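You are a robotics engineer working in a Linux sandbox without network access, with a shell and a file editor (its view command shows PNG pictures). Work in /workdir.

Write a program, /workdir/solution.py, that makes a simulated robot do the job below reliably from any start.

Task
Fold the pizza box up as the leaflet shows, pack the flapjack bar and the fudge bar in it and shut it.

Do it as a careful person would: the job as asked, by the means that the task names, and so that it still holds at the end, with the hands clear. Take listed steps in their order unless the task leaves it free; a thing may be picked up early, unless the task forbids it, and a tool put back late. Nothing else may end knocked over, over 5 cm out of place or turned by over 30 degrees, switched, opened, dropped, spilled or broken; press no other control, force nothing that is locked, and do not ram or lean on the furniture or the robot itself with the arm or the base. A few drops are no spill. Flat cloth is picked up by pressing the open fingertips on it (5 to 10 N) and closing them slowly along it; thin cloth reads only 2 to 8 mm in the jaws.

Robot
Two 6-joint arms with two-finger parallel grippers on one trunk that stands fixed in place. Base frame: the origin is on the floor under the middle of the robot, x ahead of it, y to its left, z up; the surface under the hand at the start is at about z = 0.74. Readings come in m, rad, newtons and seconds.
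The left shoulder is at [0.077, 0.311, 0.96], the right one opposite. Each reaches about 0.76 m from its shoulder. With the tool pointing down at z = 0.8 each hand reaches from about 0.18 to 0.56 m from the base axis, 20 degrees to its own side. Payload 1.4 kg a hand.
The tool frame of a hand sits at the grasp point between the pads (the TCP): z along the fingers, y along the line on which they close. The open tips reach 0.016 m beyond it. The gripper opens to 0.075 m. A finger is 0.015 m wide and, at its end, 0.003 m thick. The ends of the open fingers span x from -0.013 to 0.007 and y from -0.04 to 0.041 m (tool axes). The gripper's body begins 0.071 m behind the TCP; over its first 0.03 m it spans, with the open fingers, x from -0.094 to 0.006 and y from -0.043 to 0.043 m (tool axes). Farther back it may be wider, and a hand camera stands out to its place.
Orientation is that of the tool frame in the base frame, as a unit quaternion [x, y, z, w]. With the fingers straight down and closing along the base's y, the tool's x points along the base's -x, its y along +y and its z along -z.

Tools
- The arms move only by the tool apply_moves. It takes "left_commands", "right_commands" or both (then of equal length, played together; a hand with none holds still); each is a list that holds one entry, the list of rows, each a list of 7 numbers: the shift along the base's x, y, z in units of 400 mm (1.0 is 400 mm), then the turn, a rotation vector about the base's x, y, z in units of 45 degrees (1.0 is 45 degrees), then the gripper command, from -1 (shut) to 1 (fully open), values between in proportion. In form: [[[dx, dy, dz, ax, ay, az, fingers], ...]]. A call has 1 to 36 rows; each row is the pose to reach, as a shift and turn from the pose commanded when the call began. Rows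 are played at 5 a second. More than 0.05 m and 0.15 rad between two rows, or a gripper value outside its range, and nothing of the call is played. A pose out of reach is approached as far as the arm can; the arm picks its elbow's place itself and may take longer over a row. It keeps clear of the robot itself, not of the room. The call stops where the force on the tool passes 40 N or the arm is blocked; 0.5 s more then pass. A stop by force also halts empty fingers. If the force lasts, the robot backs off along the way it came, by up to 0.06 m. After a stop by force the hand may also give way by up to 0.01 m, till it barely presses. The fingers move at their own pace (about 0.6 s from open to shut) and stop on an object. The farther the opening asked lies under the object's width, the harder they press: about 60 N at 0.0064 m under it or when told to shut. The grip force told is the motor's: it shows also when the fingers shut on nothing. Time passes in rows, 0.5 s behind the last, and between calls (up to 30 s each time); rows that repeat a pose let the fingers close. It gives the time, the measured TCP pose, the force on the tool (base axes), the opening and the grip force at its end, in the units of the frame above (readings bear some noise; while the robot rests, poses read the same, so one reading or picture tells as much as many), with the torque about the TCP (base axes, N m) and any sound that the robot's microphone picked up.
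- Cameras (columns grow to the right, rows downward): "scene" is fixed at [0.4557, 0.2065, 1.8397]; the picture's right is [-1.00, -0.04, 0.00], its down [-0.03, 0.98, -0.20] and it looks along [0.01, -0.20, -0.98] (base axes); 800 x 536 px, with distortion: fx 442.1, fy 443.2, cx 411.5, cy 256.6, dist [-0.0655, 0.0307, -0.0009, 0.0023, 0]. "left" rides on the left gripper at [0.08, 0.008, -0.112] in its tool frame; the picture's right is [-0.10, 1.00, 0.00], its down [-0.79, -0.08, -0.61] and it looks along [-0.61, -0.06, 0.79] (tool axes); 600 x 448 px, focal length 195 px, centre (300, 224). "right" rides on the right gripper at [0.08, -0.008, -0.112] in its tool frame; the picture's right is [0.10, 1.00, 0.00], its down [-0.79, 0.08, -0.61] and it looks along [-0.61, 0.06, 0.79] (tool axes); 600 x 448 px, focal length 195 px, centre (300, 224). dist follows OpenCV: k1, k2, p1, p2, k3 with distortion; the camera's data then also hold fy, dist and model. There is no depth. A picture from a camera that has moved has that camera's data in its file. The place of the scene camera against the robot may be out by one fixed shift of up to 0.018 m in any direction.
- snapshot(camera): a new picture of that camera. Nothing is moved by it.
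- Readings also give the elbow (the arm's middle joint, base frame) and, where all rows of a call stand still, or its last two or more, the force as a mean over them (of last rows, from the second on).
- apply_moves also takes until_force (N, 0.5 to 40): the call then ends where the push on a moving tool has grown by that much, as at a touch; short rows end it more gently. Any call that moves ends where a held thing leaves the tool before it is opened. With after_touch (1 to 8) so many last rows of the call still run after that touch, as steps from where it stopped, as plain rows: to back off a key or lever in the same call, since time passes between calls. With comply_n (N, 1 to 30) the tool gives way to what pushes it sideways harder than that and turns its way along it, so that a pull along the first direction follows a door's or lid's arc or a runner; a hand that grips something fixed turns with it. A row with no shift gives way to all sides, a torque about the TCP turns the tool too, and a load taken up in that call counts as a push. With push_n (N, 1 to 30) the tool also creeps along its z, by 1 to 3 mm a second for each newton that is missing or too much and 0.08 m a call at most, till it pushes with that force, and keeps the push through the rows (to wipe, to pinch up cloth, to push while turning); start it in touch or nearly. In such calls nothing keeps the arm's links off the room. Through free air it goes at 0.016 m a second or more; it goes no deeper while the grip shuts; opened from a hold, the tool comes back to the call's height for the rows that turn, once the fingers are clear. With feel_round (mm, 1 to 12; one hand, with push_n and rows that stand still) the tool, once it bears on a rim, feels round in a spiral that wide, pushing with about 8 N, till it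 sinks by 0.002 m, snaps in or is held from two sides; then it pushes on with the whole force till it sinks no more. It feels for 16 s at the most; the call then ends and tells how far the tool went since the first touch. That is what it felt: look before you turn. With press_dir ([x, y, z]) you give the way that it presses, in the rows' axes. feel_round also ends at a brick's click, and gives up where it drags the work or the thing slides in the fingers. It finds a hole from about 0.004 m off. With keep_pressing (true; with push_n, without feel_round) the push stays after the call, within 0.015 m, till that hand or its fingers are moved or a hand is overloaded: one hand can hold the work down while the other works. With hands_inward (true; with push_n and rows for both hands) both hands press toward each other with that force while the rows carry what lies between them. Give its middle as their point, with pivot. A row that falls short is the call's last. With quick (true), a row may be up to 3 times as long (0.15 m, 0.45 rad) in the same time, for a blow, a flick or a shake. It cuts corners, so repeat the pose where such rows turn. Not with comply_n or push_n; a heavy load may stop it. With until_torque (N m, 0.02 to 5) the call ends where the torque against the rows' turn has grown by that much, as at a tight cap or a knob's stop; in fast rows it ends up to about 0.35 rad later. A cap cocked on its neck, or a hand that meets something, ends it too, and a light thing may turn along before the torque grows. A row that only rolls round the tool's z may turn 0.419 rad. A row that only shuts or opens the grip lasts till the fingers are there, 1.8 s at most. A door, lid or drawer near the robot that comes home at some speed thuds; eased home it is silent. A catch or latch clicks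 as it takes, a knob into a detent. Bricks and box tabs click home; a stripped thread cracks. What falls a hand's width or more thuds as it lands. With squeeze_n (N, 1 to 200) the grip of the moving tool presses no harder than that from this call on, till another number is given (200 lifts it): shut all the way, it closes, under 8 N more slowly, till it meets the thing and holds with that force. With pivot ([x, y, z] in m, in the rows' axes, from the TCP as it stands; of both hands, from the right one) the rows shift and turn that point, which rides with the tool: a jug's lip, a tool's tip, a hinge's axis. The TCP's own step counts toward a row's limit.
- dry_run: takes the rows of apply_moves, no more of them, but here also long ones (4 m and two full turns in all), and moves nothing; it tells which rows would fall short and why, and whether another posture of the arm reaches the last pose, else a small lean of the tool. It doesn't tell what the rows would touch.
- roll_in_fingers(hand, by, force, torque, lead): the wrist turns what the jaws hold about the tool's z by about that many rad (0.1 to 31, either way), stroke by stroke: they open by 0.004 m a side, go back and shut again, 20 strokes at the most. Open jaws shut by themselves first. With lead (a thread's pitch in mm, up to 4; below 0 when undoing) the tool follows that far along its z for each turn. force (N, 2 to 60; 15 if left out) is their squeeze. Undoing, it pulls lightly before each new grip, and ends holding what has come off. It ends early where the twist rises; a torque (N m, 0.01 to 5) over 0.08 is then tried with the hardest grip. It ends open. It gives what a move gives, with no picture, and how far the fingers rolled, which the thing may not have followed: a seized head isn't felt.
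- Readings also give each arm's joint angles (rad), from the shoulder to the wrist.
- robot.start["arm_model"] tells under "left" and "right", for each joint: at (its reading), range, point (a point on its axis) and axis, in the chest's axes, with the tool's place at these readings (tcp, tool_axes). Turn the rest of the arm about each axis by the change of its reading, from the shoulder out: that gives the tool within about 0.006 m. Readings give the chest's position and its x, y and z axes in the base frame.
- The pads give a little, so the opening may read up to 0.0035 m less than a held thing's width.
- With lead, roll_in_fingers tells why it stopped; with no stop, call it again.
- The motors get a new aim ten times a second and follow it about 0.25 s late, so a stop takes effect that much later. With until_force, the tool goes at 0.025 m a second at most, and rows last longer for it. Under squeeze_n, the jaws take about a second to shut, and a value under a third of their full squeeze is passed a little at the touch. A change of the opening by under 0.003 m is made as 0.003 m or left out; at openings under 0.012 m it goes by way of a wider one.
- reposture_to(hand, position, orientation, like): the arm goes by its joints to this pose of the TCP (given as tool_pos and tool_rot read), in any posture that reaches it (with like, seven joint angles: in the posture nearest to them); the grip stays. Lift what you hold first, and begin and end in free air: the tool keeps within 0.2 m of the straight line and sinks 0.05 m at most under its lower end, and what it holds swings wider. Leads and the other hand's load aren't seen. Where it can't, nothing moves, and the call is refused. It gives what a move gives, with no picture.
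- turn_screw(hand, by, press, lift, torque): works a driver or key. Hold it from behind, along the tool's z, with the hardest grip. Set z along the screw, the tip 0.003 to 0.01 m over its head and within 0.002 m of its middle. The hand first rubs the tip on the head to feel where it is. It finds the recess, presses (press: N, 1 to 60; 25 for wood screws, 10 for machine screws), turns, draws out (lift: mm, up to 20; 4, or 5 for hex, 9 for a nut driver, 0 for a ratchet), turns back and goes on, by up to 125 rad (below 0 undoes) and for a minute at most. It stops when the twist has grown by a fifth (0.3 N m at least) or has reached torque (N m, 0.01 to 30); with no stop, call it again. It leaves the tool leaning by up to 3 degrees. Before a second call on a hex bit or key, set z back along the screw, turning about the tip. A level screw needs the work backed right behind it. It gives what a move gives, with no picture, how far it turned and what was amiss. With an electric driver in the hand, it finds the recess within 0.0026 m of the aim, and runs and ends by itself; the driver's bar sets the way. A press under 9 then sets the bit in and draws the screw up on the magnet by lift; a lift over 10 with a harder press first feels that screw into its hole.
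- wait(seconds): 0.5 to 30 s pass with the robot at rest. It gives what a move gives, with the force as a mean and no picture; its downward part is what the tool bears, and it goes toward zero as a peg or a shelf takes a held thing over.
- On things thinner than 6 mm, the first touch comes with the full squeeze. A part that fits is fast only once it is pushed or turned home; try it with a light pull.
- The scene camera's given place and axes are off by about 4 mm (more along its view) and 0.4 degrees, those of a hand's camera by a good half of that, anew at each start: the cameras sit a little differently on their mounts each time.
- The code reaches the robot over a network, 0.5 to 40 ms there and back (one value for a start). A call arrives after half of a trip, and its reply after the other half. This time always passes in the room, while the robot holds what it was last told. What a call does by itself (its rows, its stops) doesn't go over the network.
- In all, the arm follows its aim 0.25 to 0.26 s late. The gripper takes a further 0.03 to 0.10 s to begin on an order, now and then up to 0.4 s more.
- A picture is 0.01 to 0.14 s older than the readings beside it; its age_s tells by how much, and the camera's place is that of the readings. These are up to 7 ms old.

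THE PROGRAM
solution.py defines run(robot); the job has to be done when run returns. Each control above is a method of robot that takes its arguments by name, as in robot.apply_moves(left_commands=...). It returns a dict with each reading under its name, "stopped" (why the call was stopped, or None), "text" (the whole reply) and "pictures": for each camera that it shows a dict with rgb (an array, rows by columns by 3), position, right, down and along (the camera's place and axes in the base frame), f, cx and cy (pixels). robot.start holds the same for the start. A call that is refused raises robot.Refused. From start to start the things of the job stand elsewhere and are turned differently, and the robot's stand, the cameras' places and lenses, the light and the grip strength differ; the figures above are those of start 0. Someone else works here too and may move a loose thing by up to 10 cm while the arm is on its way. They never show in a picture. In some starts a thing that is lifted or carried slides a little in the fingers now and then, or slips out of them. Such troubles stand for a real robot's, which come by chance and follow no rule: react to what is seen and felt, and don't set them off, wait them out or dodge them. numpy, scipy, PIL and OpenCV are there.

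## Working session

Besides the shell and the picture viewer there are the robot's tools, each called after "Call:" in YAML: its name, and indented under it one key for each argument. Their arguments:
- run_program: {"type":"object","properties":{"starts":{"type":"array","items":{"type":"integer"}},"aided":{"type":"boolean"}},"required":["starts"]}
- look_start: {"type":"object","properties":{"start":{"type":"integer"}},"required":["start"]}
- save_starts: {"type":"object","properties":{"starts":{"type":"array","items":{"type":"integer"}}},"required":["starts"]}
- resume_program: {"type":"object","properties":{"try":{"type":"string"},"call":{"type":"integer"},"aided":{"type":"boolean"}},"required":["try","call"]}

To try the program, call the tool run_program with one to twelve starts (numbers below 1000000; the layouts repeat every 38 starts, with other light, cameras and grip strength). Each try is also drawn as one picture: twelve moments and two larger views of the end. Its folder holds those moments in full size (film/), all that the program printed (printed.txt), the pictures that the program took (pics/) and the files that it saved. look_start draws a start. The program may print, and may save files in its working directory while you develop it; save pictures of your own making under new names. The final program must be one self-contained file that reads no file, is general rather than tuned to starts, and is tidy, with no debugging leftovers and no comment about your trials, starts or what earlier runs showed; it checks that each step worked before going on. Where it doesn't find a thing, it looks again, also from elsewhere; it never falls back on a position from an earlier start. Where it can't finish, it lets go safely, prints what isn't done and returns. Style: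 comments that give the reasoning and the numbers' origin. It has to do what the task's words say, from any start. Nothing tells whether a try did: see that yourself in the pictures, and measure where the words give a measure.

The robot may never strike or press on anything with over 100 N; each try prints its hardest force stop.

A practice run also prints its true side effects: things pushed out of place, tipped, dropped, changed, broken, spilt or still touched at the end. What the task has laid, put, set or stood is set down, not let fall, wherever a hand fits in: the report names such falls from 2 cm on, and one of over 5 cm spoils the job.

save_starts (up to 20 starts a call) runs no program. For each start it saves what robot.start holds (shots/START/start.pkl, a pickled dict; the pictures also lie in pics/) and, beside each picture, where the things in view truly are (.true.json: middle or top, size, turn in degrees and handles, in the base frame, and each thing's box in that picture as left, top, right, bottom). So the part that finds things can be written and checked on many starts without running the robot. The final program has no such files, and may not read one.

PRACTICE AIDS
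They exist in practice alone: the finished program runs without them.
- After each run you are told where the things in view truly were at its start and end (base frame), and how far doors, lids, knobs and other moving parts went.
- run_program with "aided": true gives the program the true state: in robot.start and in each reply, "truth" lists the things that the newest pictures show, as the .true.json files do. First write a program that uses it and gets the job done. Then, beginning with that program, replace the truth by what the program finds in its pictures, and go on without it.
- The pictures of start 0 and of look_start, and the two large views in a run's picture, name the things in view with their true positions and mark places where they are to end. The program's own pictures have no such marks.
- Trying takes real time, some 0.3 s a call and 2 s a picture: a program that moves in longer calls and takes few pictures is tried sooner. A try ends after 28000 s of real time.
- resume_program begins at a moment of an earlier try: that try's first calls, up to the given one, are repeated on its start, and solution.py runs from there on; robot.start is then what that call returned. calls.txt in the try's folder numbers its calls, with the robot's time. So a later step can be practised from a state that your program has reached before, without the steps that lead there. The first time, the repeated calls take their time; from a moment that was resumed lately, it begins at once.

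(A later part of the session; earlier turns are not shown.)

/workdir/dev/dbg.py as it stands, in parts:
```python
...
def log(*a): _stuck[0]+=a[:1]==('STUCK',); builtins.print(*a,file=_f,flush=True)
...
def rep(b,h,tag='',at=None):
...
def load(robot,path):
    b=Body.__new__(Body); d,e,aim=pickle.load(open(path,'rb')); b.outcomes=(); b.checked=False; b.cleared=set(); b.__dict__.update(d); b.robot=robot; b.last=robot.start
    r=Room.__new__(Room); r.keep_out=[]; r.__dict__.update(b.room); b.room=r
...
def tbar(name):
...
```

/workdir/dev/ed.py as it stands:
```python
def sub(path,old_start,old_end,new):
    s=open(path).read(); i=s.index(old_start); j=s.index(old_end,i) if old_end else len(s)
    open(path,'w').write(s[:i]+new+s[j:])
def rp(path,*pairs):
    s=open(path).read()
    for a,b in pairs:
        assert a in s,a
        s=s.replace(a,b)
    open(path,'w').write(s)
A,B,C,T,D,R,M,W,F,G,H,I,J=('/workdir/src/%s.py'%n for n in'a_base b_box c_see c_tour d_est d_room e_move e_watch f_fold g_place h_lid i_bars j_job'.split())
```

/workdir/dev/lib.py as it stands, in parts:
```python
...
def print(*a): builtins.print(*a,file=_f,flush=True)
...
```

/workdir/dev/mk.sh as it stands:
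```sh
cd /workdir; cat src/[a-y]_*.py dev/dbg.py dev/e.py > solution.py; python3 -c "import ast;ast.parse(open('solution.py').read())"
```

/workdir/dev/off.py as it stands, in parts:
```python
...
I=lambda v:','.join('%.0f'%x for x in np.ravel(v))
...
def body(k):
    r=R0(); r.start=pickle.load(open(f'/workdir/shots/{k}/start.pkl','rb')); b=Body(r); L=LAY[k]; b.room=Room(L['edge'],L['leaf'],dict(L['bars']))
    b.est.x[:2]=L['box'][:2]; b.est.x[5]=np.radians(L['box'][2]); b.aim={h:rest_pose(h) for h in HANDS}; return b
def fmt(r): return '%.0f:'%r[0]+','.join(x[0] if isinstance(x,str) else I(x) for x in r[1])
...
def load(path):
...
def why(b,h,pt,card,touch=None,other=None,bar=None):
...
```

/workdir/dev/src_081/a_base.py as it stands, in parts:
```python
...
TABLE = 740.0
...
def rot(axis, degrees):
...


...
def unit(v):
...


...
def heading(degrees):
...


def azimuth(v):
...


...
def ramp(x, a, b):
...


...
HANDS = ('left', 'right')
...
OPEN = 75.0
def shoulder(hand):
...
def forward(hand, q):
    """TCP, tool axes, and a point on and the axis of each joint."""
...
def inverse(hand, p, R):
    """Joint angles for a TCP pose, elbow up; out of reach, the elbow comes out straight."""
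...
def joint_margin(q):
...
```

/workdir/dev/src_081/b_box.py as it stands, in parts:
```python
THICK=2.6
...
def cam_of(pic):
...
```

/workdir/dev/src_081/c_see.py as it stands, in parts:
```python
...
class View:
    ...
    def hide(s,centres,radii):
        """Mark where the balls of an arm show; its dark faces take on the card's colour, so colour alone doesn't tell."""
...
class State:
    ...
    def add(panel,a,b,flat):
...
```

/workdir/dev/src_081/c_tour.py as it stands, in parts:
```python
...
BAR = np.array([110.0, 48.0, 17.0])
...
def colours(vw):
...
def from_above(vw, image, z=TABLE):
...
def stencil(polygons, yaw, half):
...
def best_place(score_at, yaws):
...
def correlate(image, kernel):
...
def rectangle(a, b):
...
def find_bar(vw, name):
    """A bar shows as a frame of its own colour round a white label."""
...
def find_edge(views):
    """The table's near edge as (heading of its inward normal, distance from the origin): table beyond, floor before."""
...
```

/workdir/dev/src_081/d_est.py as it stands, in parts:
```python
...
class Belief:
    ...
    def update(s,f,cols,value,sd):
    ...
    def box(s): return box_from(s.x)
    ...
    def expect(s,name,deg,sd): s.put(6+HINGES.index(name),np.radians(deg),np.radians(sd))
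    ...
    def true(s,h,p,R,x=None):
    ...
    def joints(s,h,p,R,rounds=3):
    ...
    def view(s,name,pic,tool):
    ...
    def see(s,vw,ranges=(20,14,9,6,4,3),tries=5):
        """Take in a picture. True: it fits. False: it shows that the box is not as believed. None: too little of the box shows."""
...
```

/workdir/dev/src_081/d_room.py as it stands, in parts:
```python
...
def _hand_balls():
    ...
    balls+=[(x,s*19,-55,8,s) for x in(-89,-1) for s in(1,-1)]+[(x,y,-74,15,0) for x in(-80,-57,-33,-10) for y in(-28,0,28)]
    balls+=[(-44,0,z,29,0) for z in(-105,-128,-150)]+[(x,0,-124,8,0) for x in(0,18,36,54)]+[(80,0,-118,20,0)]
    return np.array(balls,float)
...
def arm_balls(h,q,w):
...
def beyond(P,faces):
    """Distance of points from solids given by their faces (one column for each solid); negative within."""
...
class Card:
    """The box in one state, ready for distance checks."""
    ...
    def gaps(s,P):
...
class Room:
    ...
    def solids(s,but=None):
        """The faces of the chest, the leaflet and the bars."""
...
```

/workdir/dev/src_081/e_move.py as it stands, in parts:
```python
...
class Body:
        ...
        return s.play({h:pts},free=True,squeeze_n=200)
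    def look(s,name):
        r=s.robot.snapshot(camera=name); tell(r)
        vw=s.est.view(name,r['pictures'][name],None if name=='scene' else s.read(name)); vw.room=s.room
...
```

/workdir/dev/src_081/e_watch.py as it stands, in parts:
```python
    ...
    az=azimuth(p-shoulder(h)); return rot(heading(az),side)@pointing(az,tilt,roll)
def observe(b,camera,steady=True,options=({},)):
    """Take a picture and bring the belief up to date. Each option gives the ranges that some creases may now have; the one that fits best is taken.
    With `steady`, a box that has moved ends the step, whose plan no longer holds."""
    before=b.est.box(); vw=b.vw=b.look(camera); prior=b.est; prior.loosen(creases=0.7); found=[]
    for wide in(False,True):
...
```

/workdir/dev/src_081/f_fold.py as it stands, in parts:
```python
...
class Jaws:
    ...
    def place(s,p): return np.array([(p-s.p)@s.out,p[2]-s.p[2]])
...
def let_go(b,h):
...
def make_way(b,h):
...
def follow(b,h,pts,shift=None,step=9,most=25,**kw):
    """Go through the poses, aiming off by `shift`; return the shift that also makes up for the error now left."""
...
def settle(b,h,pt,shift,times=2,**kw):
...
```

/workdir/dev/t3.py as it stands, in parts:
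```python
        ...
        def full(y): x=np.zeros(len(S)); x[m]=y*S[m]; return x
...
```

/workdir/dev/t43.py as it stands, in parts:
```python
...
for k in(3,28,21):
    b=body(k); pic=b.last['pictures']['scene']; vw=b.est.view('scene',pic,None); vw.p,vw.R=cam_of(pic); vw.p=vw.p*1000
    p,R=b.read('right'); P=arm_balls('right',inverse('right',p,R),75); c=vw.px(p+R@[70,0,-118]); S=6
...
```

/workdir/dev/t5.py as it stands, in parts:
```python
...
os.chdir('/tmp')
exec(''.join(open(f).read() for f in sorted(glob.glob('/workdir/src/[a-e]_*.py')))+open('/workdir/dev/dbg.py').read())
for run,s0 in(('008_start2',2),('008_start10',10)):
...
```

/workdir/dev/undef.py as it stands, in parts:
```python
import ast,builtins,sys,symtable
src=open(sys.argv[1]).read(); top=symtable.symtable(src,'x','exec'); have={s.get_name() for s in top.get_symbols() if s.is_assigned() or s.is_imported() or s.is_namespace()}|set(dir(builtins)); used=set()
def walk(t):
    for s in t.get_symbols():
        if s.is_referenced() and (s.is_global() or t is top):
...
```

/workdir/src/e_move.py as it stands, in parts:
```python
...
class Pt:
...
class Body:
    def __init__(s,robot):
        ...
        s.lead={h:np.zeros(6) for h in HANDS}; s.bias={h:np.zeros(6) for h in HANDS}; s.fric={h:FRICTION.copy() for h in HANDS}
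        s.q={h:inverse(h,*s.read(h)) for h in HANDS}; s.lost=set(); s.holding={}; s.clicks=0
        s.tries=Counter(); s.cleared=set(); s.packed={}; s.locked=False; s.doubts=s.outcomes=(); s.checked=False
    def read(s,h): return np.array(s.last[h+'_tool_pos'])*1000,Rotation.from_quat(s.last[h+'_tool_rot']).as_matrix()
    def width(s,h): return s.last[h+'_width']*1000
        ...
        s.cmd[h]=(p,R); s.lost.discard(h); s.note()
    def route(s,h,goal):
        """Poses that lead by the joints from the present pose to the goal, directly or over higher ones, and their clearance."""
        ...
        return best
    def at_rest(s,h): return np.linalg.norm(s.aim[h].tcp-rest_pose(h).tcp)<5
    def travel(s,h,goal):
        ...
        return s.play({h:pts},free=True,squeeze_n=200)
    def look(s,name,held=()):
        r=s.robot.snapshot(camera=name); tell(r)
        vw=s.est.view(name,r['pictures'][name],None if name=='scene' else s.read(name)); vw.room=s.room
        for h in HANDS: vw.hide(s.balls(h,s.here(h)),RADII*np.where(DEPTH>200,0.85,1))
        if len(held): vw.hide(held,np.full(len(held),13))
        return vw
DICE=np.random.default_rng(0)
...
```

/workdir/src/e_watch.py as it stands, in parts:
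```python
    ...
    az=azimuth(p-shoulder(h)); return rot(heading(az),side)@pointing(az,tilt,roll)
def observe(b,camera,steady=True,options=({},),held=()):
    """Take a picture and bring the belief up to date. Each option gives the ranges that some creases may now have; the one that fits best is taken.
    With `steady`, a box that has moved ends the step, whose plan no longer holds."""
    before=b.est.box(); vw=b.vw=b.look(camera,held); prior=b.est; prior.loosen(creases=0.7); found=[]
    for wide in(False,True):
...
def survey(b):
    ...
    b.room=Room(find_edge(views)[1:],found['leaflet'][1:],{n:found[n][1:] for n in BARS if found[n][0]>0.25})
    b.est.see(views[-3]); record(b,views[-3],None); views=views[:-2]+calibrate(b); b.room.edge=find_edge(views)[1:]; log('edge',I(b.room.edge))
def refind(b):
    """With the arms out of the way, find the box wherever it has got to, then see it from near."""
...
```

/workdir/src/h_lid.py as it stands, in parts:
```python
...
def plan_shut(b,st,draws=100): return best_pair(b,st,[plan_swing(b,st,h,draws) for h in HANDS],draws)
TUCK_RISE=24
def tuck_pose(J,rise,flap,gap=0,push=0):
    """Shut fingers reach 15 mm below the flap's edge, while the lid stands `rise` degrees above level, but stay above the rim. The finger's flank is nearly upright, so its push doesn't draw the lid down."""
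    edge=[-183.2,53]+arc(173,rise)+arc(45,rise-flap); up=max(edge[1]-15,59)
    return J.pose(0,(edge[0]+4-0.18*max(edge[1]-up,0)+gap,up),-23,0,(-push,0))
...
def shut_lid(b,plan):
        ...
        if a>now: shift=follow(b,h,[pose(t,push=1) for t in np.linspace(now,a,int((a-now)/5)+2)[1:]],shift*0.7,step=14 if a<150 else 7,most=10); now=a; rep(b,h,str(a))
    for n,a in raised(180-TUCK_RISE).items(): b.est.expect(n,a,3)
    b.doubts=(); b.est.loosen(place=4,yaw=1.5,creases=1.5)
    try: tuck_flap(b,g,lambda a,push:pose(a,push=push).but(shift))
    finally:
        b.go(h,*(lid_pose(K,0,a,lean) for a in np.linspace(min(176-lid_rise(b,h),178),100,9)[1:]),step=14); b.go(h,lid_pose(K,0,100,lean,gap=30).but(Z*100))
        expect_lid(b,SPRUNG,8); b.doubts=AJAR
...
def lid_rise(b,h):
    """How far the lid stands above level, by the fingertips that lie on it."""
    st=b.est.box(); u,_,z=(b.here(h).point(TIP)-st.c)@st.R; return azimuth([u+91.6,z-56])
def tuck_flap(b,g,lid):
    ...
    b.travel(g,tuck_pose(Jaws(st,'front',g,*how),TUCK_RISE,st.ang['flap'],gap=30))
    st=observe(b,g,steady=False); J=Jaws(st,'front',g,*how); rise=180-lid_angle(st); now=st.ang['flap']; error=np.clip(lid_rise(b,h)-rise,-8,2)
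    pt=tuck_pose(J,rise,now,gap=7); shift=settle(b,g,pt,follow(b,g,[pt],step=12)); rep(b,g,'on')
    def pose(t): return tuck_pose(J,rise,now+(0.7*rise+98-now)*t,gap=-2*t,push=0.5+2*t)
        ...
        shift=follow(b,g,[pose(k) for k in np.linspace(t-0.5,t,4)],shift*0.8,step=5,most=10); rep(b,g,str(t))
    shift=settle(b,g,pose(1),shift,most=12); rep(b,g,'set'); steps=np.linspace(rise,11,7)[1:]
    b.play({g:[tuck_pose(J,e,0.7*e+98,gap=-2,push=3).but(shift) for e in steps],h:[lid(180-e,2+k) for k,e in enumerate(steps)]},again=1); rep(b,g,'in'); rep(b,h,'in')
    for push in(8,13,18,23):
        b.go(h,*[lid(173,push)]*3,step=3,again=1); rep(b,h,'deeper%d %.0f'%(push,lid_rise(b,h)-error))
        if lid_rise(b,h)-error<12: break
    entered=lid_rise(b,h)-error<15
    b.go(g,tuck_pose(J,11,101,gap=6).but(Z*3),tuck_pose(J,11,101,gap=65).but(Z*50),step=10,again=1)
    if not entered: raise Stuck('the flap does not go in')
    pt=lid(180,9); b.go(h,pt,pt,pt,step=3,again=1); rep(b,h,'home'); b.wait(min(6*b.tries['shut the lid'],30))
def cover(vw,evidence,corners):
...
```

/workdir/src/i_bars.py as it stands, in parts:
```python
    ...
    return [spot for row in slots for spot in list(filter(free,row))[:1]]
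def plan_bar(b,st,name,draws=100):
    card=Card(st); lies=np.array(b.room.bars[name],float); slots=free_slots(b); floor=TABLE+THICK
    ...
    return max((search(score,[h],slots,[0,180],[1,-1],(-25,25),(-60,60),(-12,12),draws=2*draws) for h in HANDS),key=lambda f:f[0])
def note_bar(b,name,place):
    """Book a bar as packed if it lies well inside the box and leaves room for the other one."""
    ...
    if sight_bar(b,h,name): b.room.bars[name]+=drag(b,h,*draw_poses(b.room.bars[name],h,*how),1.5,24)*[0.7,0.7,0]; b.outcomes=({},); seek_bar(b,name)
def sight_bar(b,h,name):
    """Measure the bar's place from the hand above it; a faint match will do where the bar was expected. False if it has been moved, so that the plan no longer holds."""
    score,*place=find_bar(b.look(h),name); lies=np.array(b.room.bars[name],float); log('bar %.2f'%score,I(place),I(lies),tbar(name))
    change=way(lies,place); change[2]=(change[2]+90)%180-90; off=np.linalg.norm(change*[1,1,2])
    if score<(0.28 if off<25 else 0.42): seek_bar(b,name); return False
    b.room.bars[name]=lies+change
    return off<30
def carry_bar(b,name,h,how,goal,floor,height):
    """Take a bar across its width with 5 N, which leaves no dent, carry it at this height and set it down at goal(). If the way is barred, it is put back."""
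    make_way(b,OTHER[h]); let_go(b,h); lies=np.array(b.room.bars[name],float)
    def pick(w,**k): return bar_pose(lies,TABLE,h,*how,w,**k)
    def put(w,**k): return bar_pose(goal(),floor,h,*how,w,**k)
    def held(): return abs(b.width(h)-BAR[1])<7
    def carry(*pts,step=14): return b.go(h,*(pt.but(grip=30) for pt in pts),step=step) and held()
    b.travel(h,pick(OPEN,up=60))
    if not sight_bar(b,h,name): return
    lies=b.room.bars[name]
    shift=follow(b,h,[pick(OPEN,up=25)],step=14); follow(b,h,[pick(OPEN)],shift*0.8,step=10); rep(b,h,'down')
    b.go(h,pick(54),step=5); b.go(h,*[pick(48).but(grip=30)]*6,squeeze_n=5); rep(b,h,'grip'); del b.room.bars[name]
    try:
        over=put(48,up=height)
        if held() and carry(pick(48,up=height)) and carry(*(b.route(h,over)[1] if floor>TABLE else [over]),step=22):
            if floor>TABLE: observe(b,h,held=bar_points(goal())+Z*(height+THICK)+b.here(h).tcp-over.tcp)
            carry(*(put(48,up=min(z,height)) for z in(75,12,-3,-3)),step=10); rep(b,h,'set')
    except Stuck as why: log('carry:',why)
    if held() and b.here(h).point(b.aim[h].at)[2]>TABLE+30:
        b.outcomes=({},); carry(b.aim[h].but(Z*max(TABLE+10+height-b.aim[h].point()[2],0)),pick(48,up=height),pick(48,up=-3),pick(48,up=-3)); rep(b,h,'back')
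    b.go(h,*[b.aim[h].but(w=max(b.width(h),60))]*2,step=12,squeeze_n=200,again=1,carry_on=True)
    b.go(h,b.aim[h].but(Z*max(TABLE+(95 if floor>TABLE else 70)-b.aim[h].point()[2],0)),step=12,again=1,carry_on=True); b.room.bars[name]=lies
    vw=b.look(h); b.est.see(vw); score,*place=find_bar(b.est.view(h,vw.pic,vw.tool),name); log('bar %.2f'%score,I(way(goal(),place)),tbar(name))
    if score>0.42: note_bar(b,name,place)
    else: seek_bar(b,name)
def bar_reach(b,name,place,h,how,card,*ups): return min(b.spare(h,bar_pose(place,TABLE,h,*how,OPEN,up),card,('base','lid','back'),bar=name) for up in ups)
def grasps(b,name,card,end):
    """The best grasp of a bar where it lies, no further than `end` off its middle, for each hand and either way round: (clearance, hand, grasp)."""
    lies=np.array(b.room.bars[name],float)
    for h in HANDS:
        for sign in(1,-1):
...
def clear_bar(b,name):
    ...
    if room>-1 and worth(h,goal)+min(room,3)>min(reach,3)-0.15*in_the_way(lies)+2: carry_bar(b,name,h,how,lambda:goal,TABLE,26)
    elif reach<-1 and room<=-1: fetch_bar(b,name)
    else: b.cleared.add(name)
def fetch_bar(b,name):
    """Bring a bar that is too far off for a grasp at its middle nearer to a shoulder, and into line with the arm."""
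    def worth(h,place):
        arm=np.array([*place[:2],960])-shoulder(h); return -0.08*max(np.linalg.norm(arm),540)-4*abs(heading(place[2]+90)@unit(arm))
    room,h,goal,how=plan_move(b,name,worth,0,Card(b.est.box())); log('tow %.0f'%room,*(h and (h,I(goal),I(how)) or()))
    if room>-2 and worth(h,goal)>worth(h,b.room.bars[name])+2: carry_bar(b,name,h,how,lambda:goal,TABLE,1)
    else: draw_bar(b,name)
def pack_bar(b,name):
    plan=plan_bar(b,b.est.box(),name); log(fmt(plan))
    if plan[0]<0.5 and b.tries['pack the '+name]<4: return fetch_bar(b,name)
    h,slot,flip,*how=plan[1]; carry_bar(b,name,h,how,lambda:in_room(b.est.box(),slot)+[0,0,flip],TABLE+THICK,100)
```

```bash
cd /workdir && cat src/c_tour.py; sh dev/sum.sh 083_start24 70 | tr ';' '\n' | tail -9 | tr '\n' ';'; P=runs/083_start21/pics; F=$(ls $P | grep png | grep -v '^000' | sed -n '9,10p' | sed "s|^|$P/|"); python3 dev/tile.py view/a.jpg 2 0.8 $F
```

```text
# ---------------------------------------------------------------- finding things in the scene picture
CELL = 4.0
MAP_X, MAP_Y = np.arange(-100, 1000, CELL), np.arange(-800, 600, CELL)
BARS = ('flapjack', 'fudge')
BAR = np.array([110.0, 48.0, 17.0])
SHEET = np.array([420.0, 135.0, 265.0])


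def band(vw, hue, half, sat):
    """How surely each pixel has this hue (degrees, in View's sense) and at least this saturation."""
    return (ramp(-abs(wrap(vw.h - hue)), -half - 6, -half + 6) * ramp(vw.sat, 0.7 * sat, 1.2 * sat) * ramp(vw.val, 35, 60)).astype(np.float32)


def colours(vw):
    return {'table': band(vw, vw.hue - 58, 32, 0.16), 'floor': band(vw, vw.hue + 34, 15, 0.33) * (1 - ramp(vw.sat, 0.8, 1.0)).astype(np.float32),
            'flapjack': band(vw, 82, 14, 0.85), 'fudge': band(vw, -130, 22, 0.38),
            'white': ((1 - ramp(vw.sat, 0.13, 0.2)) * ramp(vw.val, 105, 140)).astype(np.float32)}


def lookup(vw, image, P):
    """The image's values at points of the room; 0 outside the picture."""
    flat = P.reshape(-1, P.shape[-2], 3)
    q = vw.px(flat)
    return (bil(image, q) * (vw.inside(q) & ((flat - vw.p) @ vw.R[:, 2] > 30))).reshape(P.shape[:-1]).astype(np.float32)


def from_above(vw, image, z=TABLE):
    x, y = np.meshgrid(MAP_X, MAP_Y, indexing='ij')
    return lookup(vw, image, np.stack([x, y, 0 * x + z], -1))


def stencil(polygons, yaw, half):
    out = np.zeros((2 * half + 1, 2 * half + 1), np.uint8)
    for P in polygons:
        q = (np.asarray(P) @ rot(Z, yaw)[:2, :2].T / CELL + half)[:, ::-1]
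        cv2.fillPoly(out, [np.round(q * 16).astype(np.int32)], 1, shift=4)
    return out.astype(np.float32)


def best_place(score_at, yaws):
    best = (-np.inf,)
    for yaw in yaws:
        s = score_at(yaw)
        i, j = np.unravel_index(s.argmax(), s.shape)
        best = max(best, (float(s[i, j]), MAP_X[i], MAP_Y[j], float(yaw)))
    return best


def correlate(image, kernel):
    return cv2.filter2D(image, -1, kernel, borderType=cv2.BORDER_CONSTANT)


def find_box(vw, st, yaws):
    """Share of the box that shows, and its place and heading: card inside the outline that it has from this camera, none around it."""
    C = colours(vw)
    card, bare = from_above(vw, vw.card), from_above(vw, np.maximum(C['table'], C['floor']))

    far = np.maximum(np.hypot(*np.meshgrid(MAP_X - st.c[0], MAP_Y - st.c[1], indexing='ij')) - 220, 0) / 400

    def score(yaw):
        F = State(st.c, rot(Z, yaw), st.ang).frames()
        corners = [F[n][1] + P @ F[n][0][:, :2].T - vw.p for n, P in zip(NAMES, POLY)]
        inner = stencil([(vw.p + P * (TABLE - vw.p[2]) / P[:, 2:] - st.c)[:, :2] for P in corners], 0, 110)
        rim = cv2.dilate(inner, np.ones((9, 9), np.uint8)) - inner
        return (correlate(card - 2 * bare, inner) - correlate(card, rim)) / inner.sum() - far

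    rough = best_place(score, yaws)
    return best_place(score, rough[3] + np.arange(-6, 7, 1.5))


def rectangle(a, b):
    return [[(a / 2, b / 2), (-a / 2, b / 2), (-a / 2, -b / 2), (a / 2, -b / 2)]]


def find_bar(vw, name):
    """A bar shows as a frame of its own colour round a white label."""
    C = colours(vw)
    own, white = (from_above(vw, C[k], TABLE + 13) for k in (name, 'white'))

    def score(yaw):
        label, whole, wider = (stencil(rectangle(BAR[0] + a, BAR[1] + b), yaw, 20) for a, b in ((-26, -18), (0, 0), (30, 30)))
        frame = whole - label
        return np.minimum(correlate(own, (2 * frame - label - 0.7 * (wider - whole)) / frame.sum()) / 2,
                          correlate(white, label / label.sum()) + 0.5)

    rough = best_place(score, np.arange(0, 180, 10))
    return best_place(score, rough[3] + np.arange(-8, 9, 2))


def find_edge(views):
    """The table's near edge as (heading of its inward normal, distance from the origin): table beyond, floor before."""
    table, floor = (np.max([from_above(vw, colours(vw)[k]) for vw in views], axis=0) for k in ('table', 'floor'))
    x, y = np.meshgrid(MAP_X, MAP_Y, indexing='ij')
    near = (np.hypot(x - 300, y) < 600)
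    best = (-np.inf,)
    for az in np.arange(-90, 90, 0.5):
        n = heading(az)
        k = ((x * n[0] + y * n[1])[near] / 2 + 500).astype(int)
        a, b = (np.convolve(np.bincount(k, m[near], 1100), np.ones(20))[:1100] for m in (table, floor))
        s = np.minimum(a[20:] - a[:-20], 2 * (b[:-20] - b[20:]))
        best = max(best, (float(s.max()), float(az), (s.argmax() + 1 - 500) * 2.0))
    return best


def find_leaflet(vw):
    """Middle of the sheet's foot and the heading in which it leans back: white within its outline, none outside."""
    C = colours(vw)
    image = cv2.GaussianBlur(C['white'] - C['table'] - 0.3 * vw.card, (0, 0), 1.0)
    a, b = np.linspace(-0.47, 0.47, 14), np.linspace(0.04, 0.96, 8)

    def outline_points(m):
        s, t = m / SHEET[0], m / 297
        return np.r_[np.c_[a, 0 * a - t], np.c_[0 * b + 0.5 + s, b], np.c_[0 * b - 0.5 - s, b]]

    def score(poses, m):
        def at(ab):
            back = np.c_[np.cos(np.radians(poses[:, 2])), np.sin(np.radians(poses[:, 2]))][:, None]
            xy = poses[:, None, :2] + back * ab[:, 1:] * SHEET[1] + back[..., ::-1] * [-1, 1] * ab[:, :1] * SHEET[0]
            return lookup(vw, image, np.dstack([xy, 0 * xy[..., 0] + TABLE + ab[:, 1] * SHEET[2]]))
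        return (at(outline_points(-m)) - at(outline_points(m))).mean(1) + 0.5 * at(outline_points(-60)).mean(1)

    def grid(*ranges):
        return np.stack(np.meshgrid(*ranges), -1).reshape(-1, 3)

    poses = grid(np.arange(250, 900, 25.), np.arange(-650, 400, 25.), np.arange(-100, 60, 8.))
    found = []
    for pose in poses[np.argsort(-score(poses, 25))[:12]]:
        for step, m in ((6, 12), (2, 5)):
            r = np.arange(-3, 4.) * step
            near = pose + grid(r, r, r / 4)
            s = score(near, m)
            pose = near[s.argmax()]
        found.append((float(s.max()), *pose))
    return max(found)
#shut the lid 13r t1432; v113r FAIL 0.30/46 ERR flap:64~6;STUCK the box is not as expected;refind 0.70 432,16,86 {}; v114r FAIL 0.49/153 ERR back:25~4;#shut the lid 13r t1473;#check the lid 0 t1541;;The box is folded, packed and shut.;
```

View /workdir/view/a.jpg

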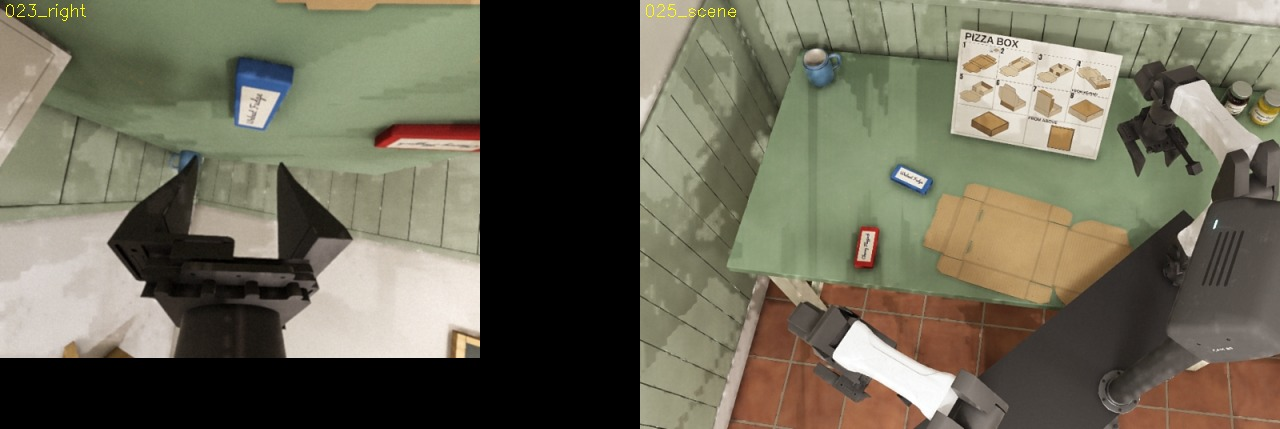

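```bash
cd /workdir && grep -B1 '^#pack the fudge' runs/083_start21/out.txt | grep @ | tr '\n' ' '; cat > dev/t44.py <<'EOF'
exec(open('/workdir/dev/off.py').read())
n=[int(l[1:].split()[0]) for l in open('/workdir/runs/083_start21/out.txt') if l[0]=='@'][-5:]
for k in n[:2]:
    b=load('083_start21/ck_%d'%k); st=b.est.box(); card=Card(st); name='fudge'; lies=np.array(b.room.bars[name],float); print(I(place_of(st)),I(lies),b.packed,free_slots(b))
    p=plan_bar(b,st,name); print(fmt(p)); h,slot,flip,*how=p[1]; goal=in_room(st,slot)+[0,0,flip]; floor=TABLE+THICK
    for pt,touch in((bar_pose(lies,TABLE,h,*how,OPEN),('base','lid','back')),(bar_pose(goal,floor,h,*how,60),('base',)),(bar_pose(goal,floor,h,*how,60,up=75),()),(bar_pose(lies,TABLE,h,*how,OPEN,up=40),())): print('  ',why(b,h,pt,card,touch,bar=name))
EOF
python3 dev/t44.py
```

```text
@36 1228.6 @37 1259.2 @38 1286.5 @39 1339.7 @40 1349.0 444,5,89 708,-116,52 {'flapjack': array([-36.8,  -1.1, -88.8])} [(np.float64(32.0), np.float64(0.0), 90)]
-11:r,32,0,90,180,1,-10,-53,3
   table@134:-5 reach:9
   top@71:-6 table@134:-3
   top@2:30 table@134:72
   reach:7 leaf:28
444,5,89 620,-128,74 {'flapjack': array([-36.8,  -1.1, -88.8])} [(np.float64(32.0), np.float64(0.0), 90)]
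-2:r,32,0,90,180,1,-8,-37,2
   reach:11 wing-@71:18
   top@71:1 table@26:23
   top@2:30 table@26:98
   reach:2 wing-@71:19
```

```bash
cd /workdir && python3 - <<'EOF'
exec(open('/workdir/dev/ed.py').read())
rp(R,("[(80,0,-118,20,0)]","[(86,0,-121,21,0)]"))
rp(W,("def observe(b,camera,steady=True,options=({},),held=()):","def observe(b,camera,steady=True,options=({},)):"),("b.look(camera,held)","b.look(camera)"))
rp(M,("    def look(s,name,held=()):\n","    def look(s,name):\n"),
 ("        if len(held): vw.hide(held,np.full(len(held),13))\n","        for h,P in s.cargo.items(): vw.hide(s.here(h).tcp+P@s.here(h).R.T,np.full(len(P),13))\n"),
 ("s.holding={}; s.clicks=0","s.holding={}; s.cargo={}; s.clicks=0"))
sub(M,"    def route(s,h,goal):","    def at_rest(",'''    def berth(s,h,q,w,card,other):
        """The clearance of an arm on its way, and of what it carries."""
        p,R,_,_=forward(h,q); room=s.clearance(arm_balls(h,q,w),arm_balls(h,s.est.joints(h,p,R,1),w),card,None,other)
        if h not in s.cargo: return room
        P=p+s.cargo[h]@R.T; return min(room,card.gaps(P).min()-18,beyond(P,s.room.solids()).min()-18,P[:,2].min()-TABLE-22)
    def route(s,h,goal,start=None):
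        """Poses that lead by the joints to the goal, and how much they lack of 14 mm clearance. It tries the direct way, ways over higher poses, then random detours."""
        start=start or s.aim[h]; card=Card(s.est.box()); other=s.bulk(OTHER[h]); a,z,home=(inverse(h,p.tcp,p.R) for p in(start,goal,rest_pose(h)))
        def raised(q,by): return q+np.array([0,-0.3,0.05,0.05,0,0])*by
        def tucked(q): return np.r_[q[0],home[1:5],q[5]]
        vias=[[],[raised((a+z)/2,0.5)]]+[[raised(a,k),raised(z,k)] for k in(0.35,0.8,1.4)]+[[raised(a,k),tucked(a),tucked(z),raised(z,k)] for k in(0,0.4,0.9)]+[[raised(a,k),home,raised(z,k)] for k in(0,0.4,0.9)]
        vias+=[[z+(a-z)*DICE.uniform()+DICE.normal(size=6)*[0.1,0.25,0.3,0.3,0.15,0.2]] for _ in range(80)]
        best=(-np.inf,None); ends=[s.berth(h,q,p.w,card,other) for q,p in((a,start),(z,goal))]
        for via in vias:
            qs=[a]
            for q in via+[z]:
                n=int(max(abs(q-qs[-1])/[0.07,0.07,0.09,0.12,0.12,0.135]))+1; qs+=list(np.linspace(qs[-1],q,n+1)[1:])
            k=np.arange(len(qs)); ws=start.w+(goal.w-start.w)*np.minimum(k/min(k[-1],5),1)
            need=np.minimum(14,np.minimum(ends[0]-2+3*k,ends[1]-2+3*k[::-1]))
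            lack=np.inf
            for q,w,m in zip(qs,ws,need):
                lack=min(lack,s.berth(h,q,w,card,other)-m,300*joint_margin(q))
                if lack<best[0]: break
            if lack>best[0]: best=(lack,[pose_of(h,q,w) for q,w in zip(qs[1:-1],ws[1:-1])]+[goal])
            if lack>=0 or via is vias[10] and best[0]>-6: break
        return best
''')
sub(T,"def find_bar(","def find_edge(",'''def find_bar(vw, name):
    """A bar shows as a frame of its own colour round a white label; seen at a slant, its near sides add to the frame."""
    C = colours(vw)
    own, white = (from_above(vw, C[k], TABLE + BAR[2]) for k in (name, 'white'))

    def score(yaw, side):
        shifts = np.linspace(0, side @ rot(Z, yaw)[:2, :2], 3)
        label = stencil(rectangle(BAR[0] - 26, BAR[1] - 18), yaw, 30)
        whole, wider = (stencil(np.add(rectangle(BAR[0] + m, BAR[1] + m), shifts[:, None]), yaw, 30) for m in (0, 30))
        frame = whole - label
        return np.minimum(correlate(own, (2 * frame - label - 0.7 * (wider - whole)) / frame.sum()) / 2,
                          correlate(white, label / label.sum()) + 0.5)

    _, x, y, yaw = best_place(lambda a: score(a, np.zeros(2)), np.arange(0, 180, 10))
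    side = (vw.p[:2] - [x, y]) * BAR[2] / max(vw.p[2] - TABLE, 60)
    return best_place(lambda a: score(a, side), yaw + np.arange(-14, 15, 2))


''')
sub(I,"def plan_bar(","def note_bar(",'''def plan_bar(b,st,name,slot,draws=100):
    """The best grasp for taking a bar to this place in the box: (worth, clearance, hand, turn of the bar, grasp)."""
    card=Card(st); lies=np.array(b.room.bars[name],float); floor=TABLE+THICK
    def clearance(h,flip,*how):
        goal=in_room(st,slot)+[0,0,flip]; m=np.inf
        for pt,touch in((bar_pose(lies,TABLE,h,*how,OPEN),('base','lid','back')),(bar_pose(goal,floor,h,*how,60),('base',)),(bar_pose(goal,floor,h,*how,60,up=75),()),(bar_pose(lies,TABLE,h,*how,OPEN,up=40),())):
            m=min(m,b.spare(h,pt,card,touch,bar=name))
            if m<-15: break
        return m
    def score(h,flip,*how): return min(clearance(h,flip,*how),8)-0.04*abs(how[2])-0.3*abs(how[3])-0.15*abs(how[1])
    value,how=max((search(score,[h],[0,180],[1,-1],(-25,25),(-60,60),(-12,12),draws=draws) for h in HANDS),key=lambda f:f[0])
    return value,clearance(*how),*how
''')
sub(I,"def sight_bar(","def bar_reach(",'''def sight_bar(b,h,name):
    """Measure the bar's place from the hand above it; a faint match will do where the bar was expected. False if it has been moved, so that the plan no longer holds.
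    A view flatter than 20 degrees tells nothing of the distance."""
    vw=b.look(h); score,*place=find_bar(vw,name); lies=np.array(b.room.bars[name],float); log('bar %.2f'%score,I(place),I(lies),tbar(name))
    change=way(lies,place); change[2]=(change[2]+90)%180-90; sight=unit([*lies[:2],TABLE]-vw.p); ahead=unit(sight*[1,1,0])
    vague=ahead*(change@ahead)*ramp(sight[2],-0.75,-0.35); off=np.linalg.norm((change-vague/2)*[1,1,2])
    if score<(0.28 if off<25 else 0.42) or off>30 and sight[2]>-0.6: seek_bar(b,name); return False
    b.room.bars[name]=lies+change-vague
    return off<30
def carry_bar(b,name,h,how,goal,floor,lift):
    """Take a bar across its width with 5 N, which leaves no dent, lift it this high and set it down at goal(). If the way is barred, it is put back."""
    make_way(b,OTHER[h]); let_go(b,h); lies=np.array(b.room.bars[name],float); boxed=floor>TABLE
    def pick(w,**k): return bar_pose(lies,TABLE,h,*how,w,**k)
    def put(w,**k): return bar_pose(goal(),floor,h,*how,w,**k)
    def held(): return abs(b.width(h)-BAR[1])<7
    def carry(*pts,step=14): return b.go(h,*(pt.but(grip=30) for pt in pts),step=step) and held()
    b.travel(h,pick(OPEN,up=50))
    if not sight_bar(b,h,name): return
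    lies=b.room.bars[name]
    shift=follow(b,h,[pick(OPEN,up=25)],step=14); follow(b,h,[pick(OPEN)],shift*0.8,step=10); rep(b,h,'down')
    b.go(h,pick(54),step=5); b.go(h,*[pick(48).but(grip=30)]*6,squeeze_n=5); rep(b,h,'grip'); del b.room.bars[name]
    b.cargo[h]=(bar_points(lies)-pick(48).tcp)@pick(48).R; trail=[pick(48,up=lift)]
    try:
        lack,pts=b.route(h,put(48,up=95),trail[0]) if boxed else (0,[put(48,up=lift)]); log('lack %.0f'%lack)
        if lack>-8 and held() and carry(*trail) and carry(*(trail:=trail+pts)[1:],step=22):
            if boxed: observe(b,h)
            carry(*(put(48,up=z) for z in((75,12) if boxed else (min(lift,12),))),*[put(48,up=-3)]*2,step=10); rep(b,h,'set')
    except Stuck as why: log('carry:',why)
    if held() and b.here(h).point(b.aim[h].at)[2]>TABLE+30:
        nearest=int(np.argmin([np.linalg.norm(pt.tcp-b.aim[h].tcp) for pt in trail]))
        b.outcomes=({},); carry(*trail[nearest::-1],*[pick(48,up=-3)]*2); rep(b,h,'back')
    b.cargo={}; b.go(h,*[b.aim[h].but(w=max(b.width(h),60))]*2,step=12,squeeze_n=200,again=1,carry_on=True)
    b.go(h,b.aim[h].but(Z*max(TABLE+(95 if boxed else 65)-b.aim[h].point()[2],0)),step=12,again=1,carry_on=True); b.room.bars[name]=lies
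    vw=b.look(h); b.est.see(vw); score,*place=find_bar(b.est.view(h,vw.pic,vw.tool),name); log('bar %.2f'%score,I(way(goal(),place)),tbar(name))
    if score>0.42 and (boxed or unit([*place[:2],TABLE]-vw.p)[2]<-0.6): note_bar(b,name,place)
    else: seek_bar(b,name)
''')
sub(I,"def fetch_bar(","@@@END",'''def fetch_bar(b,name):
    """Bring a bar that is too far off for a grasp at its middle nearer to a shoulder, and into line with the arm. False if it is as well placed as can be."""
    def worth(h,place):
        arm=np.array([*place[:2],960])-shoulder(h); return -0.08*max(np.linalg.norm(arm),540)-4*abs(heading(place[2]+90)@unit(arm))
    card=Card(b.est.box()); room,h,goal,how=plan_move(b,name,worth,0,card); log('tow %.0f'%room,*(h and (h,I(goal),I(how)) or()))
    if room>-2 and worth(h,goal)>worth(h,b.room.bars[name])+2: carry_bar(b,name,h,how,lambda:goal,TABLE,1)
    elif max(reach for reach,_,_ in grasps(b,name,card,20))<0: draw_bar(b,name)
    else: return False
    return True
def pack_bar(b,name):
    """Put a bar into the box, at a place that leaves a good one for the other bar."""
    st=b.est.box(); plans=[]
    for slot in free_slots(b):
        value,*plan=plan_bar(b,st,name,slot); opposite=(-4-slot[0],-slot[1],slot[2])
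        later=min([plan_bar(b,st,n,opposite,60)[0] for n in b.room.bars if n!=name],default=0); plans.append((value+0.7*max(min(later,3),-10),slot,*plan))
    _,slot,room,h,flip,*how=max(plans,key=lambda f:f[0]); log('pack',I([p[0] for p in plans]),I(slot),'%.0f'%room,h,I(how))
    if room<0 and b.tries['pack the '+name]<4 and fetch_bar(b,name): return
    if room<-8: raise Stuck('no hand can take the %s bar to the box'%name)
    carry_bar(b,name,h,how,lambda:in_room(b.est.box(),slot)+[0,0,flip],TABLE+THICK,45)
''') if 0 else None
s=open(I).read(); s=s[:s.index("def fetch_bar(")]+'''def fetch_bar(b,name):
    """Bring a bar that is too far off for a grasp at its middle nearer to a shoulder, and into line with the arm. False if it is as well placed as can be."""
    def worth(h,place):
        arm=np.array([*place[:2],960])-shoulder(h); return -0.08*max(np.linalg.norm(arm),540)-4*abs(heading(place[2]+90)@unit(arm))
    card=Card(b.est.box()); room,h,goal,how=plan_move(b,name,worth,0,card); log('tow %.0f'%room,*(h and (h,I(goal),I(how)) or()))
    if room>-2 and worth(h,goal)>worth(h,b.room.bars[name])+2: carry_bar(b,name,h,how,lambda:goal,TABLE,1)
    elif max(reach for reach,_,_ in grasps(b,name,card,20))<0: draw_bar(b,name)
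    else: return False
    return True
def pack_bar(b,name):
    """Put a bar into the box, at a place that leaves a good one for the other bar."""
    st=b.est.box(); plans=[]
    for slot in free_slots(b):
        value,*plan=plan_bar(b,st,name,slot); opposite=(-4-slot[0],-slot[1],slot[2])
        later=min([plan_bar(b,st,n,opposite,60)[0] for n in b.room.bars if n!=name],default=0); plans.append((value+0.7*max(min(later,3),-10),slot,*plan))
    _,slot,room,h,flip,*how=max(plans,key=lambda f:f[0]); log('pack',I([p[0] for p in plans]),I(slot),'%.0f'%room,h,I(how))
    if room<0 and b.tries['pack the '+name]<4 and fetch_bar(b,name): return
    if room<-8: raise Stuck('no hand can take the %s bar to the box'%name)
    carry_bar(b,name,h,how,lambda:in_room(b.est.box(),slot)+[0,0,flip],TABLE+THICK,45)
'''; open(I,'w').write(s)
rp(I,("    elif reach<-1 and room<=-1: fetch_bar(b,name)\n    else: b.cleared.add(name)","    elif not(reach<-1 and room<=-1 and fetch_bar(b,name)): b.cleared.add(name)"))
rp(W,("b.room.edge=find_edge(views)[1:]; log('edge',I(b.room.edge))","""b.room.edge=find_edge(views)[1:]; log('edge',I(b.room.edge))
    for n in list(b.room.bars): b.room.bars[n]=max(find_bar(b.est.view('scene',vw.pic,None),n) for vw in views if vw.name=='scene')[1:]"""))
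# the lid
rp(H,("TUCK_RISE=24","TUCK_RISE=26"),("up=max(edge[1]-15,59)","up=max(edge[1]-15,np.interp(rise,[11,20],[60,66]))"),
 ("    for n,a in raised(180-TUCK_RISE).items(): b.est.expect(n,a,3)\n","    expect_lid(b,(89,91-lid_rise(b,h),55),2)\n"),
 ("return azimuth([u+91.6,z-56])","return azimuth([u+91.6,z-56])+3"),("; error=np.clip(lid_rise(b,h)-rise,-8,2)\n","\n"),("lid_rise(b,h)-error))","lid_rise(b,h)))"),("if lid_rise(b,h)-error<12: break","if lid_rise(b,h)<13: break"),("entered=lid_rise(b,h)-error<15","entered=lid_rise(b,h)<15"),("min(176-lid_rise(b,h),178)","min(179-lid_rise(b,h),178)"))
sub(H,"    shift=settle(b,g,pose(1),shift,most=12); rep(b,g,'set')","    pt=lid(180,9)",'''    shift=settle(b,g,pose(1),shift,most=12); rep(b,g,'set'); steps=np.linspace(rise,11,7)[1:]; entered=False
    if b.err@J.out>-8:
        b.play({g:[tuck_pose(J,e,0.7*e+98,gap=-2,push=3).but(shift) for e in steps],h:[lid(180-e,2+k) for k,e in enumerate(steps)]},again=1); rep(b,g,'in'); rep(b,h,'in')
        for push in(8,13,18,23):
            b.go(h,*[lid(173,push)]*3,step=3,again=1); rep(b,h,'deeper%d %.0f'%(push,lid_rise(b,h))); entered=lid_rise(b,h)<13+push//16
            if entered: break
    b.go(g,tuck_pose(J,11,101,gap=6).but(Z*(3 if entered else 12)),tuck_pose(J,11,101,gap=65).but(Z*(50 if entered else 12)),step=10,again=1)
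    if not entered: b.go(g,b.aim[g].but(J.out*15+Z*40)); raise Stuck('the flap does not go in')
''')
s=open('/workdir/dev/dbg.py').read().replace("b.outcomes=(); b.checked=False;","b.outcomes=(); b.cargo={}; b.checked=False;"); open('/workdir/dev/dbg.py','w').write(s)
s=open('/workdir/dev/off.py').read().replace("b.__dict__.update(d)","b.cargo={}; b.__dict__.update(d)"); open('/workdir/dev/off.py','w').write(s)
EOF
cat > dev/t45.py <<'EOF'
exec(open('/workdir/dev/off.py').read())
import re
from PIL import Image
new=find_bar; ns={}; exec(open('/workdir/dev/src_081/c_tour.py').read(),dict(globals()),ns); src=open('/workdir/dev/src_081/c_tour.py').read(); exec(src[src.index('def find_bar'):src.index('def find_edge')]); old=find_bar
for k,ck,files,true in((21,2,['023_right','025_scene'],(703,18,25)),(28,34,['622_right'],(671,-215,40)),(28,33,['607_left'],(619,184,137))):
    b=load('083_start%d/ck_%d'%(k,ck)); s0=pickle.load(open(f'/workdir/shots/{k}/start.pkl','rb'))
    for f in files:
        cam=f.split('_')[1]; pic=json.load(open(f'/workdir/runs/083_start{k}/pics/{f}.json')); pic['rgb']=np.array(Image.open(f'/workdir/runs/083_start{k}/pics/{f}.png').convert('RGB')); tool=None
        if cam!='scene':
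            p0,R0_=cam_of(s0['pictures'][cam]); tp=np.array(s0[cam+'_tool_pos']); tR=Rotation.from_quat(s0[cam+'_tool_rot']).as_matrix(); p,R=cam_of(pic); Rt=R@R0_.T@tR; tool=((p-Rt@tR.T@(p0-tp))*1000,Rt)
        vw=b.est.view(cam,pic,tool); n='flapjack' if '607' in f else 'fudge'; t=time.time(); r=new(vw,n)
        print(f,np.round(old(vw,n)[0],2),I(old(vw,n)[1:]),'new %.2f'%r[0],I(r[1:]),true,'el %.2f'%unit([*true[:2],TABLE]-vw.p)[2])
EOF
python3 dev/t45.py; python3 dev/t42.py | head -24; python3 dev/t41.py | grep lack
```

```text
023_right 0.3 680,4,26 new 0.28 696,12,28 (703, 18, 25) el -0.47
025_scene 0.57 700,20,26 new 0.50 704,16,26 (703, 18, 25) el -0.86
622_right 0.6 672,-212,40 new 0.42 672,-212,42 (671, -215, 40) el -0.67
607_left 0.66 620,184,138 new 0.55 620,184,138 (619, 184, 137) el -0.80
458,-10,89 {'front': 90, 'top': 82, 'inner': 97, 'back': 28, 'lid': -3, 'flap': 73, 'side+': 89, 'fear+': 90, 'bear+': 99, 'wing+': 89, 'side-': 89, 'fear-': 90, 'bear-': 97, 'wing-': 86} (-45.0, np.float64(226.0))
2.3594869374297787 15
680,-205,760 table@2:3 reach:13 bar back 97
680,-205,800 lid@137:2 reach:8 bar back 84
680,-205,830 reach:1 wing-@137:4 bar wing- 86
680,-205,860 reach:-10 wing-@137:16 bar wing- 84
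681,-205,887 reach:-8 flap@137:26 bar wing- 87
680,-205,915 reach:-7 flap@137:31 bar wing- 95
666,-182,913 reach:5 wing-@137:33 bar wing- 86
650,-161,911 reach:19 wing-@137:48 bar wing- 81
633,-141,910 reach:34 wing-@137:66 bar wing- 77
614,-123,909 reach:52 wing-@137:87 bar wing- 73
595,-106,908 reach:72 chest:98 bar wing- 75
574,-91,907 reach:93 side-@2:96 bar wing- 84
553,-78,906 side-@2:91 chest:102 bar side- 99
532,-67,905 side-@2:90 chest:103 bar side- 97
510,-58,904 side-@2:94 chest:105 bar side- 97
488,-51,903 bear-@2:95 chest:106 bar bear+ 98
467,-46,903 bear-@2:98 chest:107 bar bear+ 97
467,-46,883 bear-@2:80 chest:106 bar bear+ 80
467,-46,862 bear-@2:63 chest:105 bar bear+ 63
081_start1/ck_30 480,42,60 lack 1.6196823804557 22
081_start13/ck_28 456,72,66 lack -8.655518040564388 23
081_start22/ck_29 483,39,61 lack 1.809661813458689 23
```

```bash
cd /workdir && python3 - <<'EOF'
exec(open('/workdir/dev/ed.py').read())
rp(T,("        label = stencil(rectangle(BAR[0] - 26, BAR[1] - 18), yaw, 30)\n","        label, top = (stencil(rectangle(BAR[0] - a, BAR[1] - b), yaw, 30) for a, b in ((26, 18), (0, 0)))\n"),("        frame = whole - label\n","        frame = top - label\n"))
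EOF
python3 dev/t45.py
```

```text
023_right 0.3 680,4,26 new 0.28 680,4,30 (703, 18, 25) el -0.47
025_scene 0.57 700,20,26 new 0.62 700,20,24 (703, 18, 25) el -0.86
622_right 0.6 672,-212,40 new 0.56 668,-216,40 (671, -215, 40) el -0.67
607_left 0.66 620,184,138 new 0.65 620,184,138 (619, 184, 137) el -0.80
```

```bash
cd /workdir && python3 - <<'EOF'
exec(open('/workdir/dev/ed.py').read())
rp(I,("(change-vague/2)*[1,1,2]","(change-0.7*vague)*[1,1,2]"),("score<(0.28 if off<25 else 0.42)","score<(0.2 if off<25 else 0.42)"))
EOF
sh dev/mk.sh; python3 dev/undef.py solution.py; awk '/^#shut the lid/{c++} c>=1{print; if(++n>12) exit}' runs/083_start24/out.txt | cut -c1-110; python3 dev/tile.py view/a.jpg 2 0.8 runs/083_start24/v113_right.jpg runs/083_start24/v114_right.jpg
```

```text
unused ['I1', 'box_state', 'finger', 'only', 'run']
#shut the lid 13:r,-1,0,-18,-40 hold 89,-4,52,8,-22,37 t1432 cpu319
  v112l  0.75/161  ERR back:25~2 flap:64~5
    hold l 91,-3,52 e 2,2,-2 F 0,-5,16 w2/0 | 
  v113r FAIL 0.30/46  ERR flap:64~6
STUCK the box is not as expected
refind 0.70 432,16,86 {}
  v114r FAIL 0.49/153  ERR back:25~4
  v115r  0.74/113  ERR back:22~4
@39 1473.2
#shut the lid 13:r,-1,0,-22,-40 hold 89,-3,52,7,-23,45 t1473 cpu327
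  v116l  0.69/145  ERR back:22~2 flap:64~4
    hold l 92,1,53 e 2,5,-2 F -1,-1,16 w3/1 | 
  v117r  0.74/104  
```

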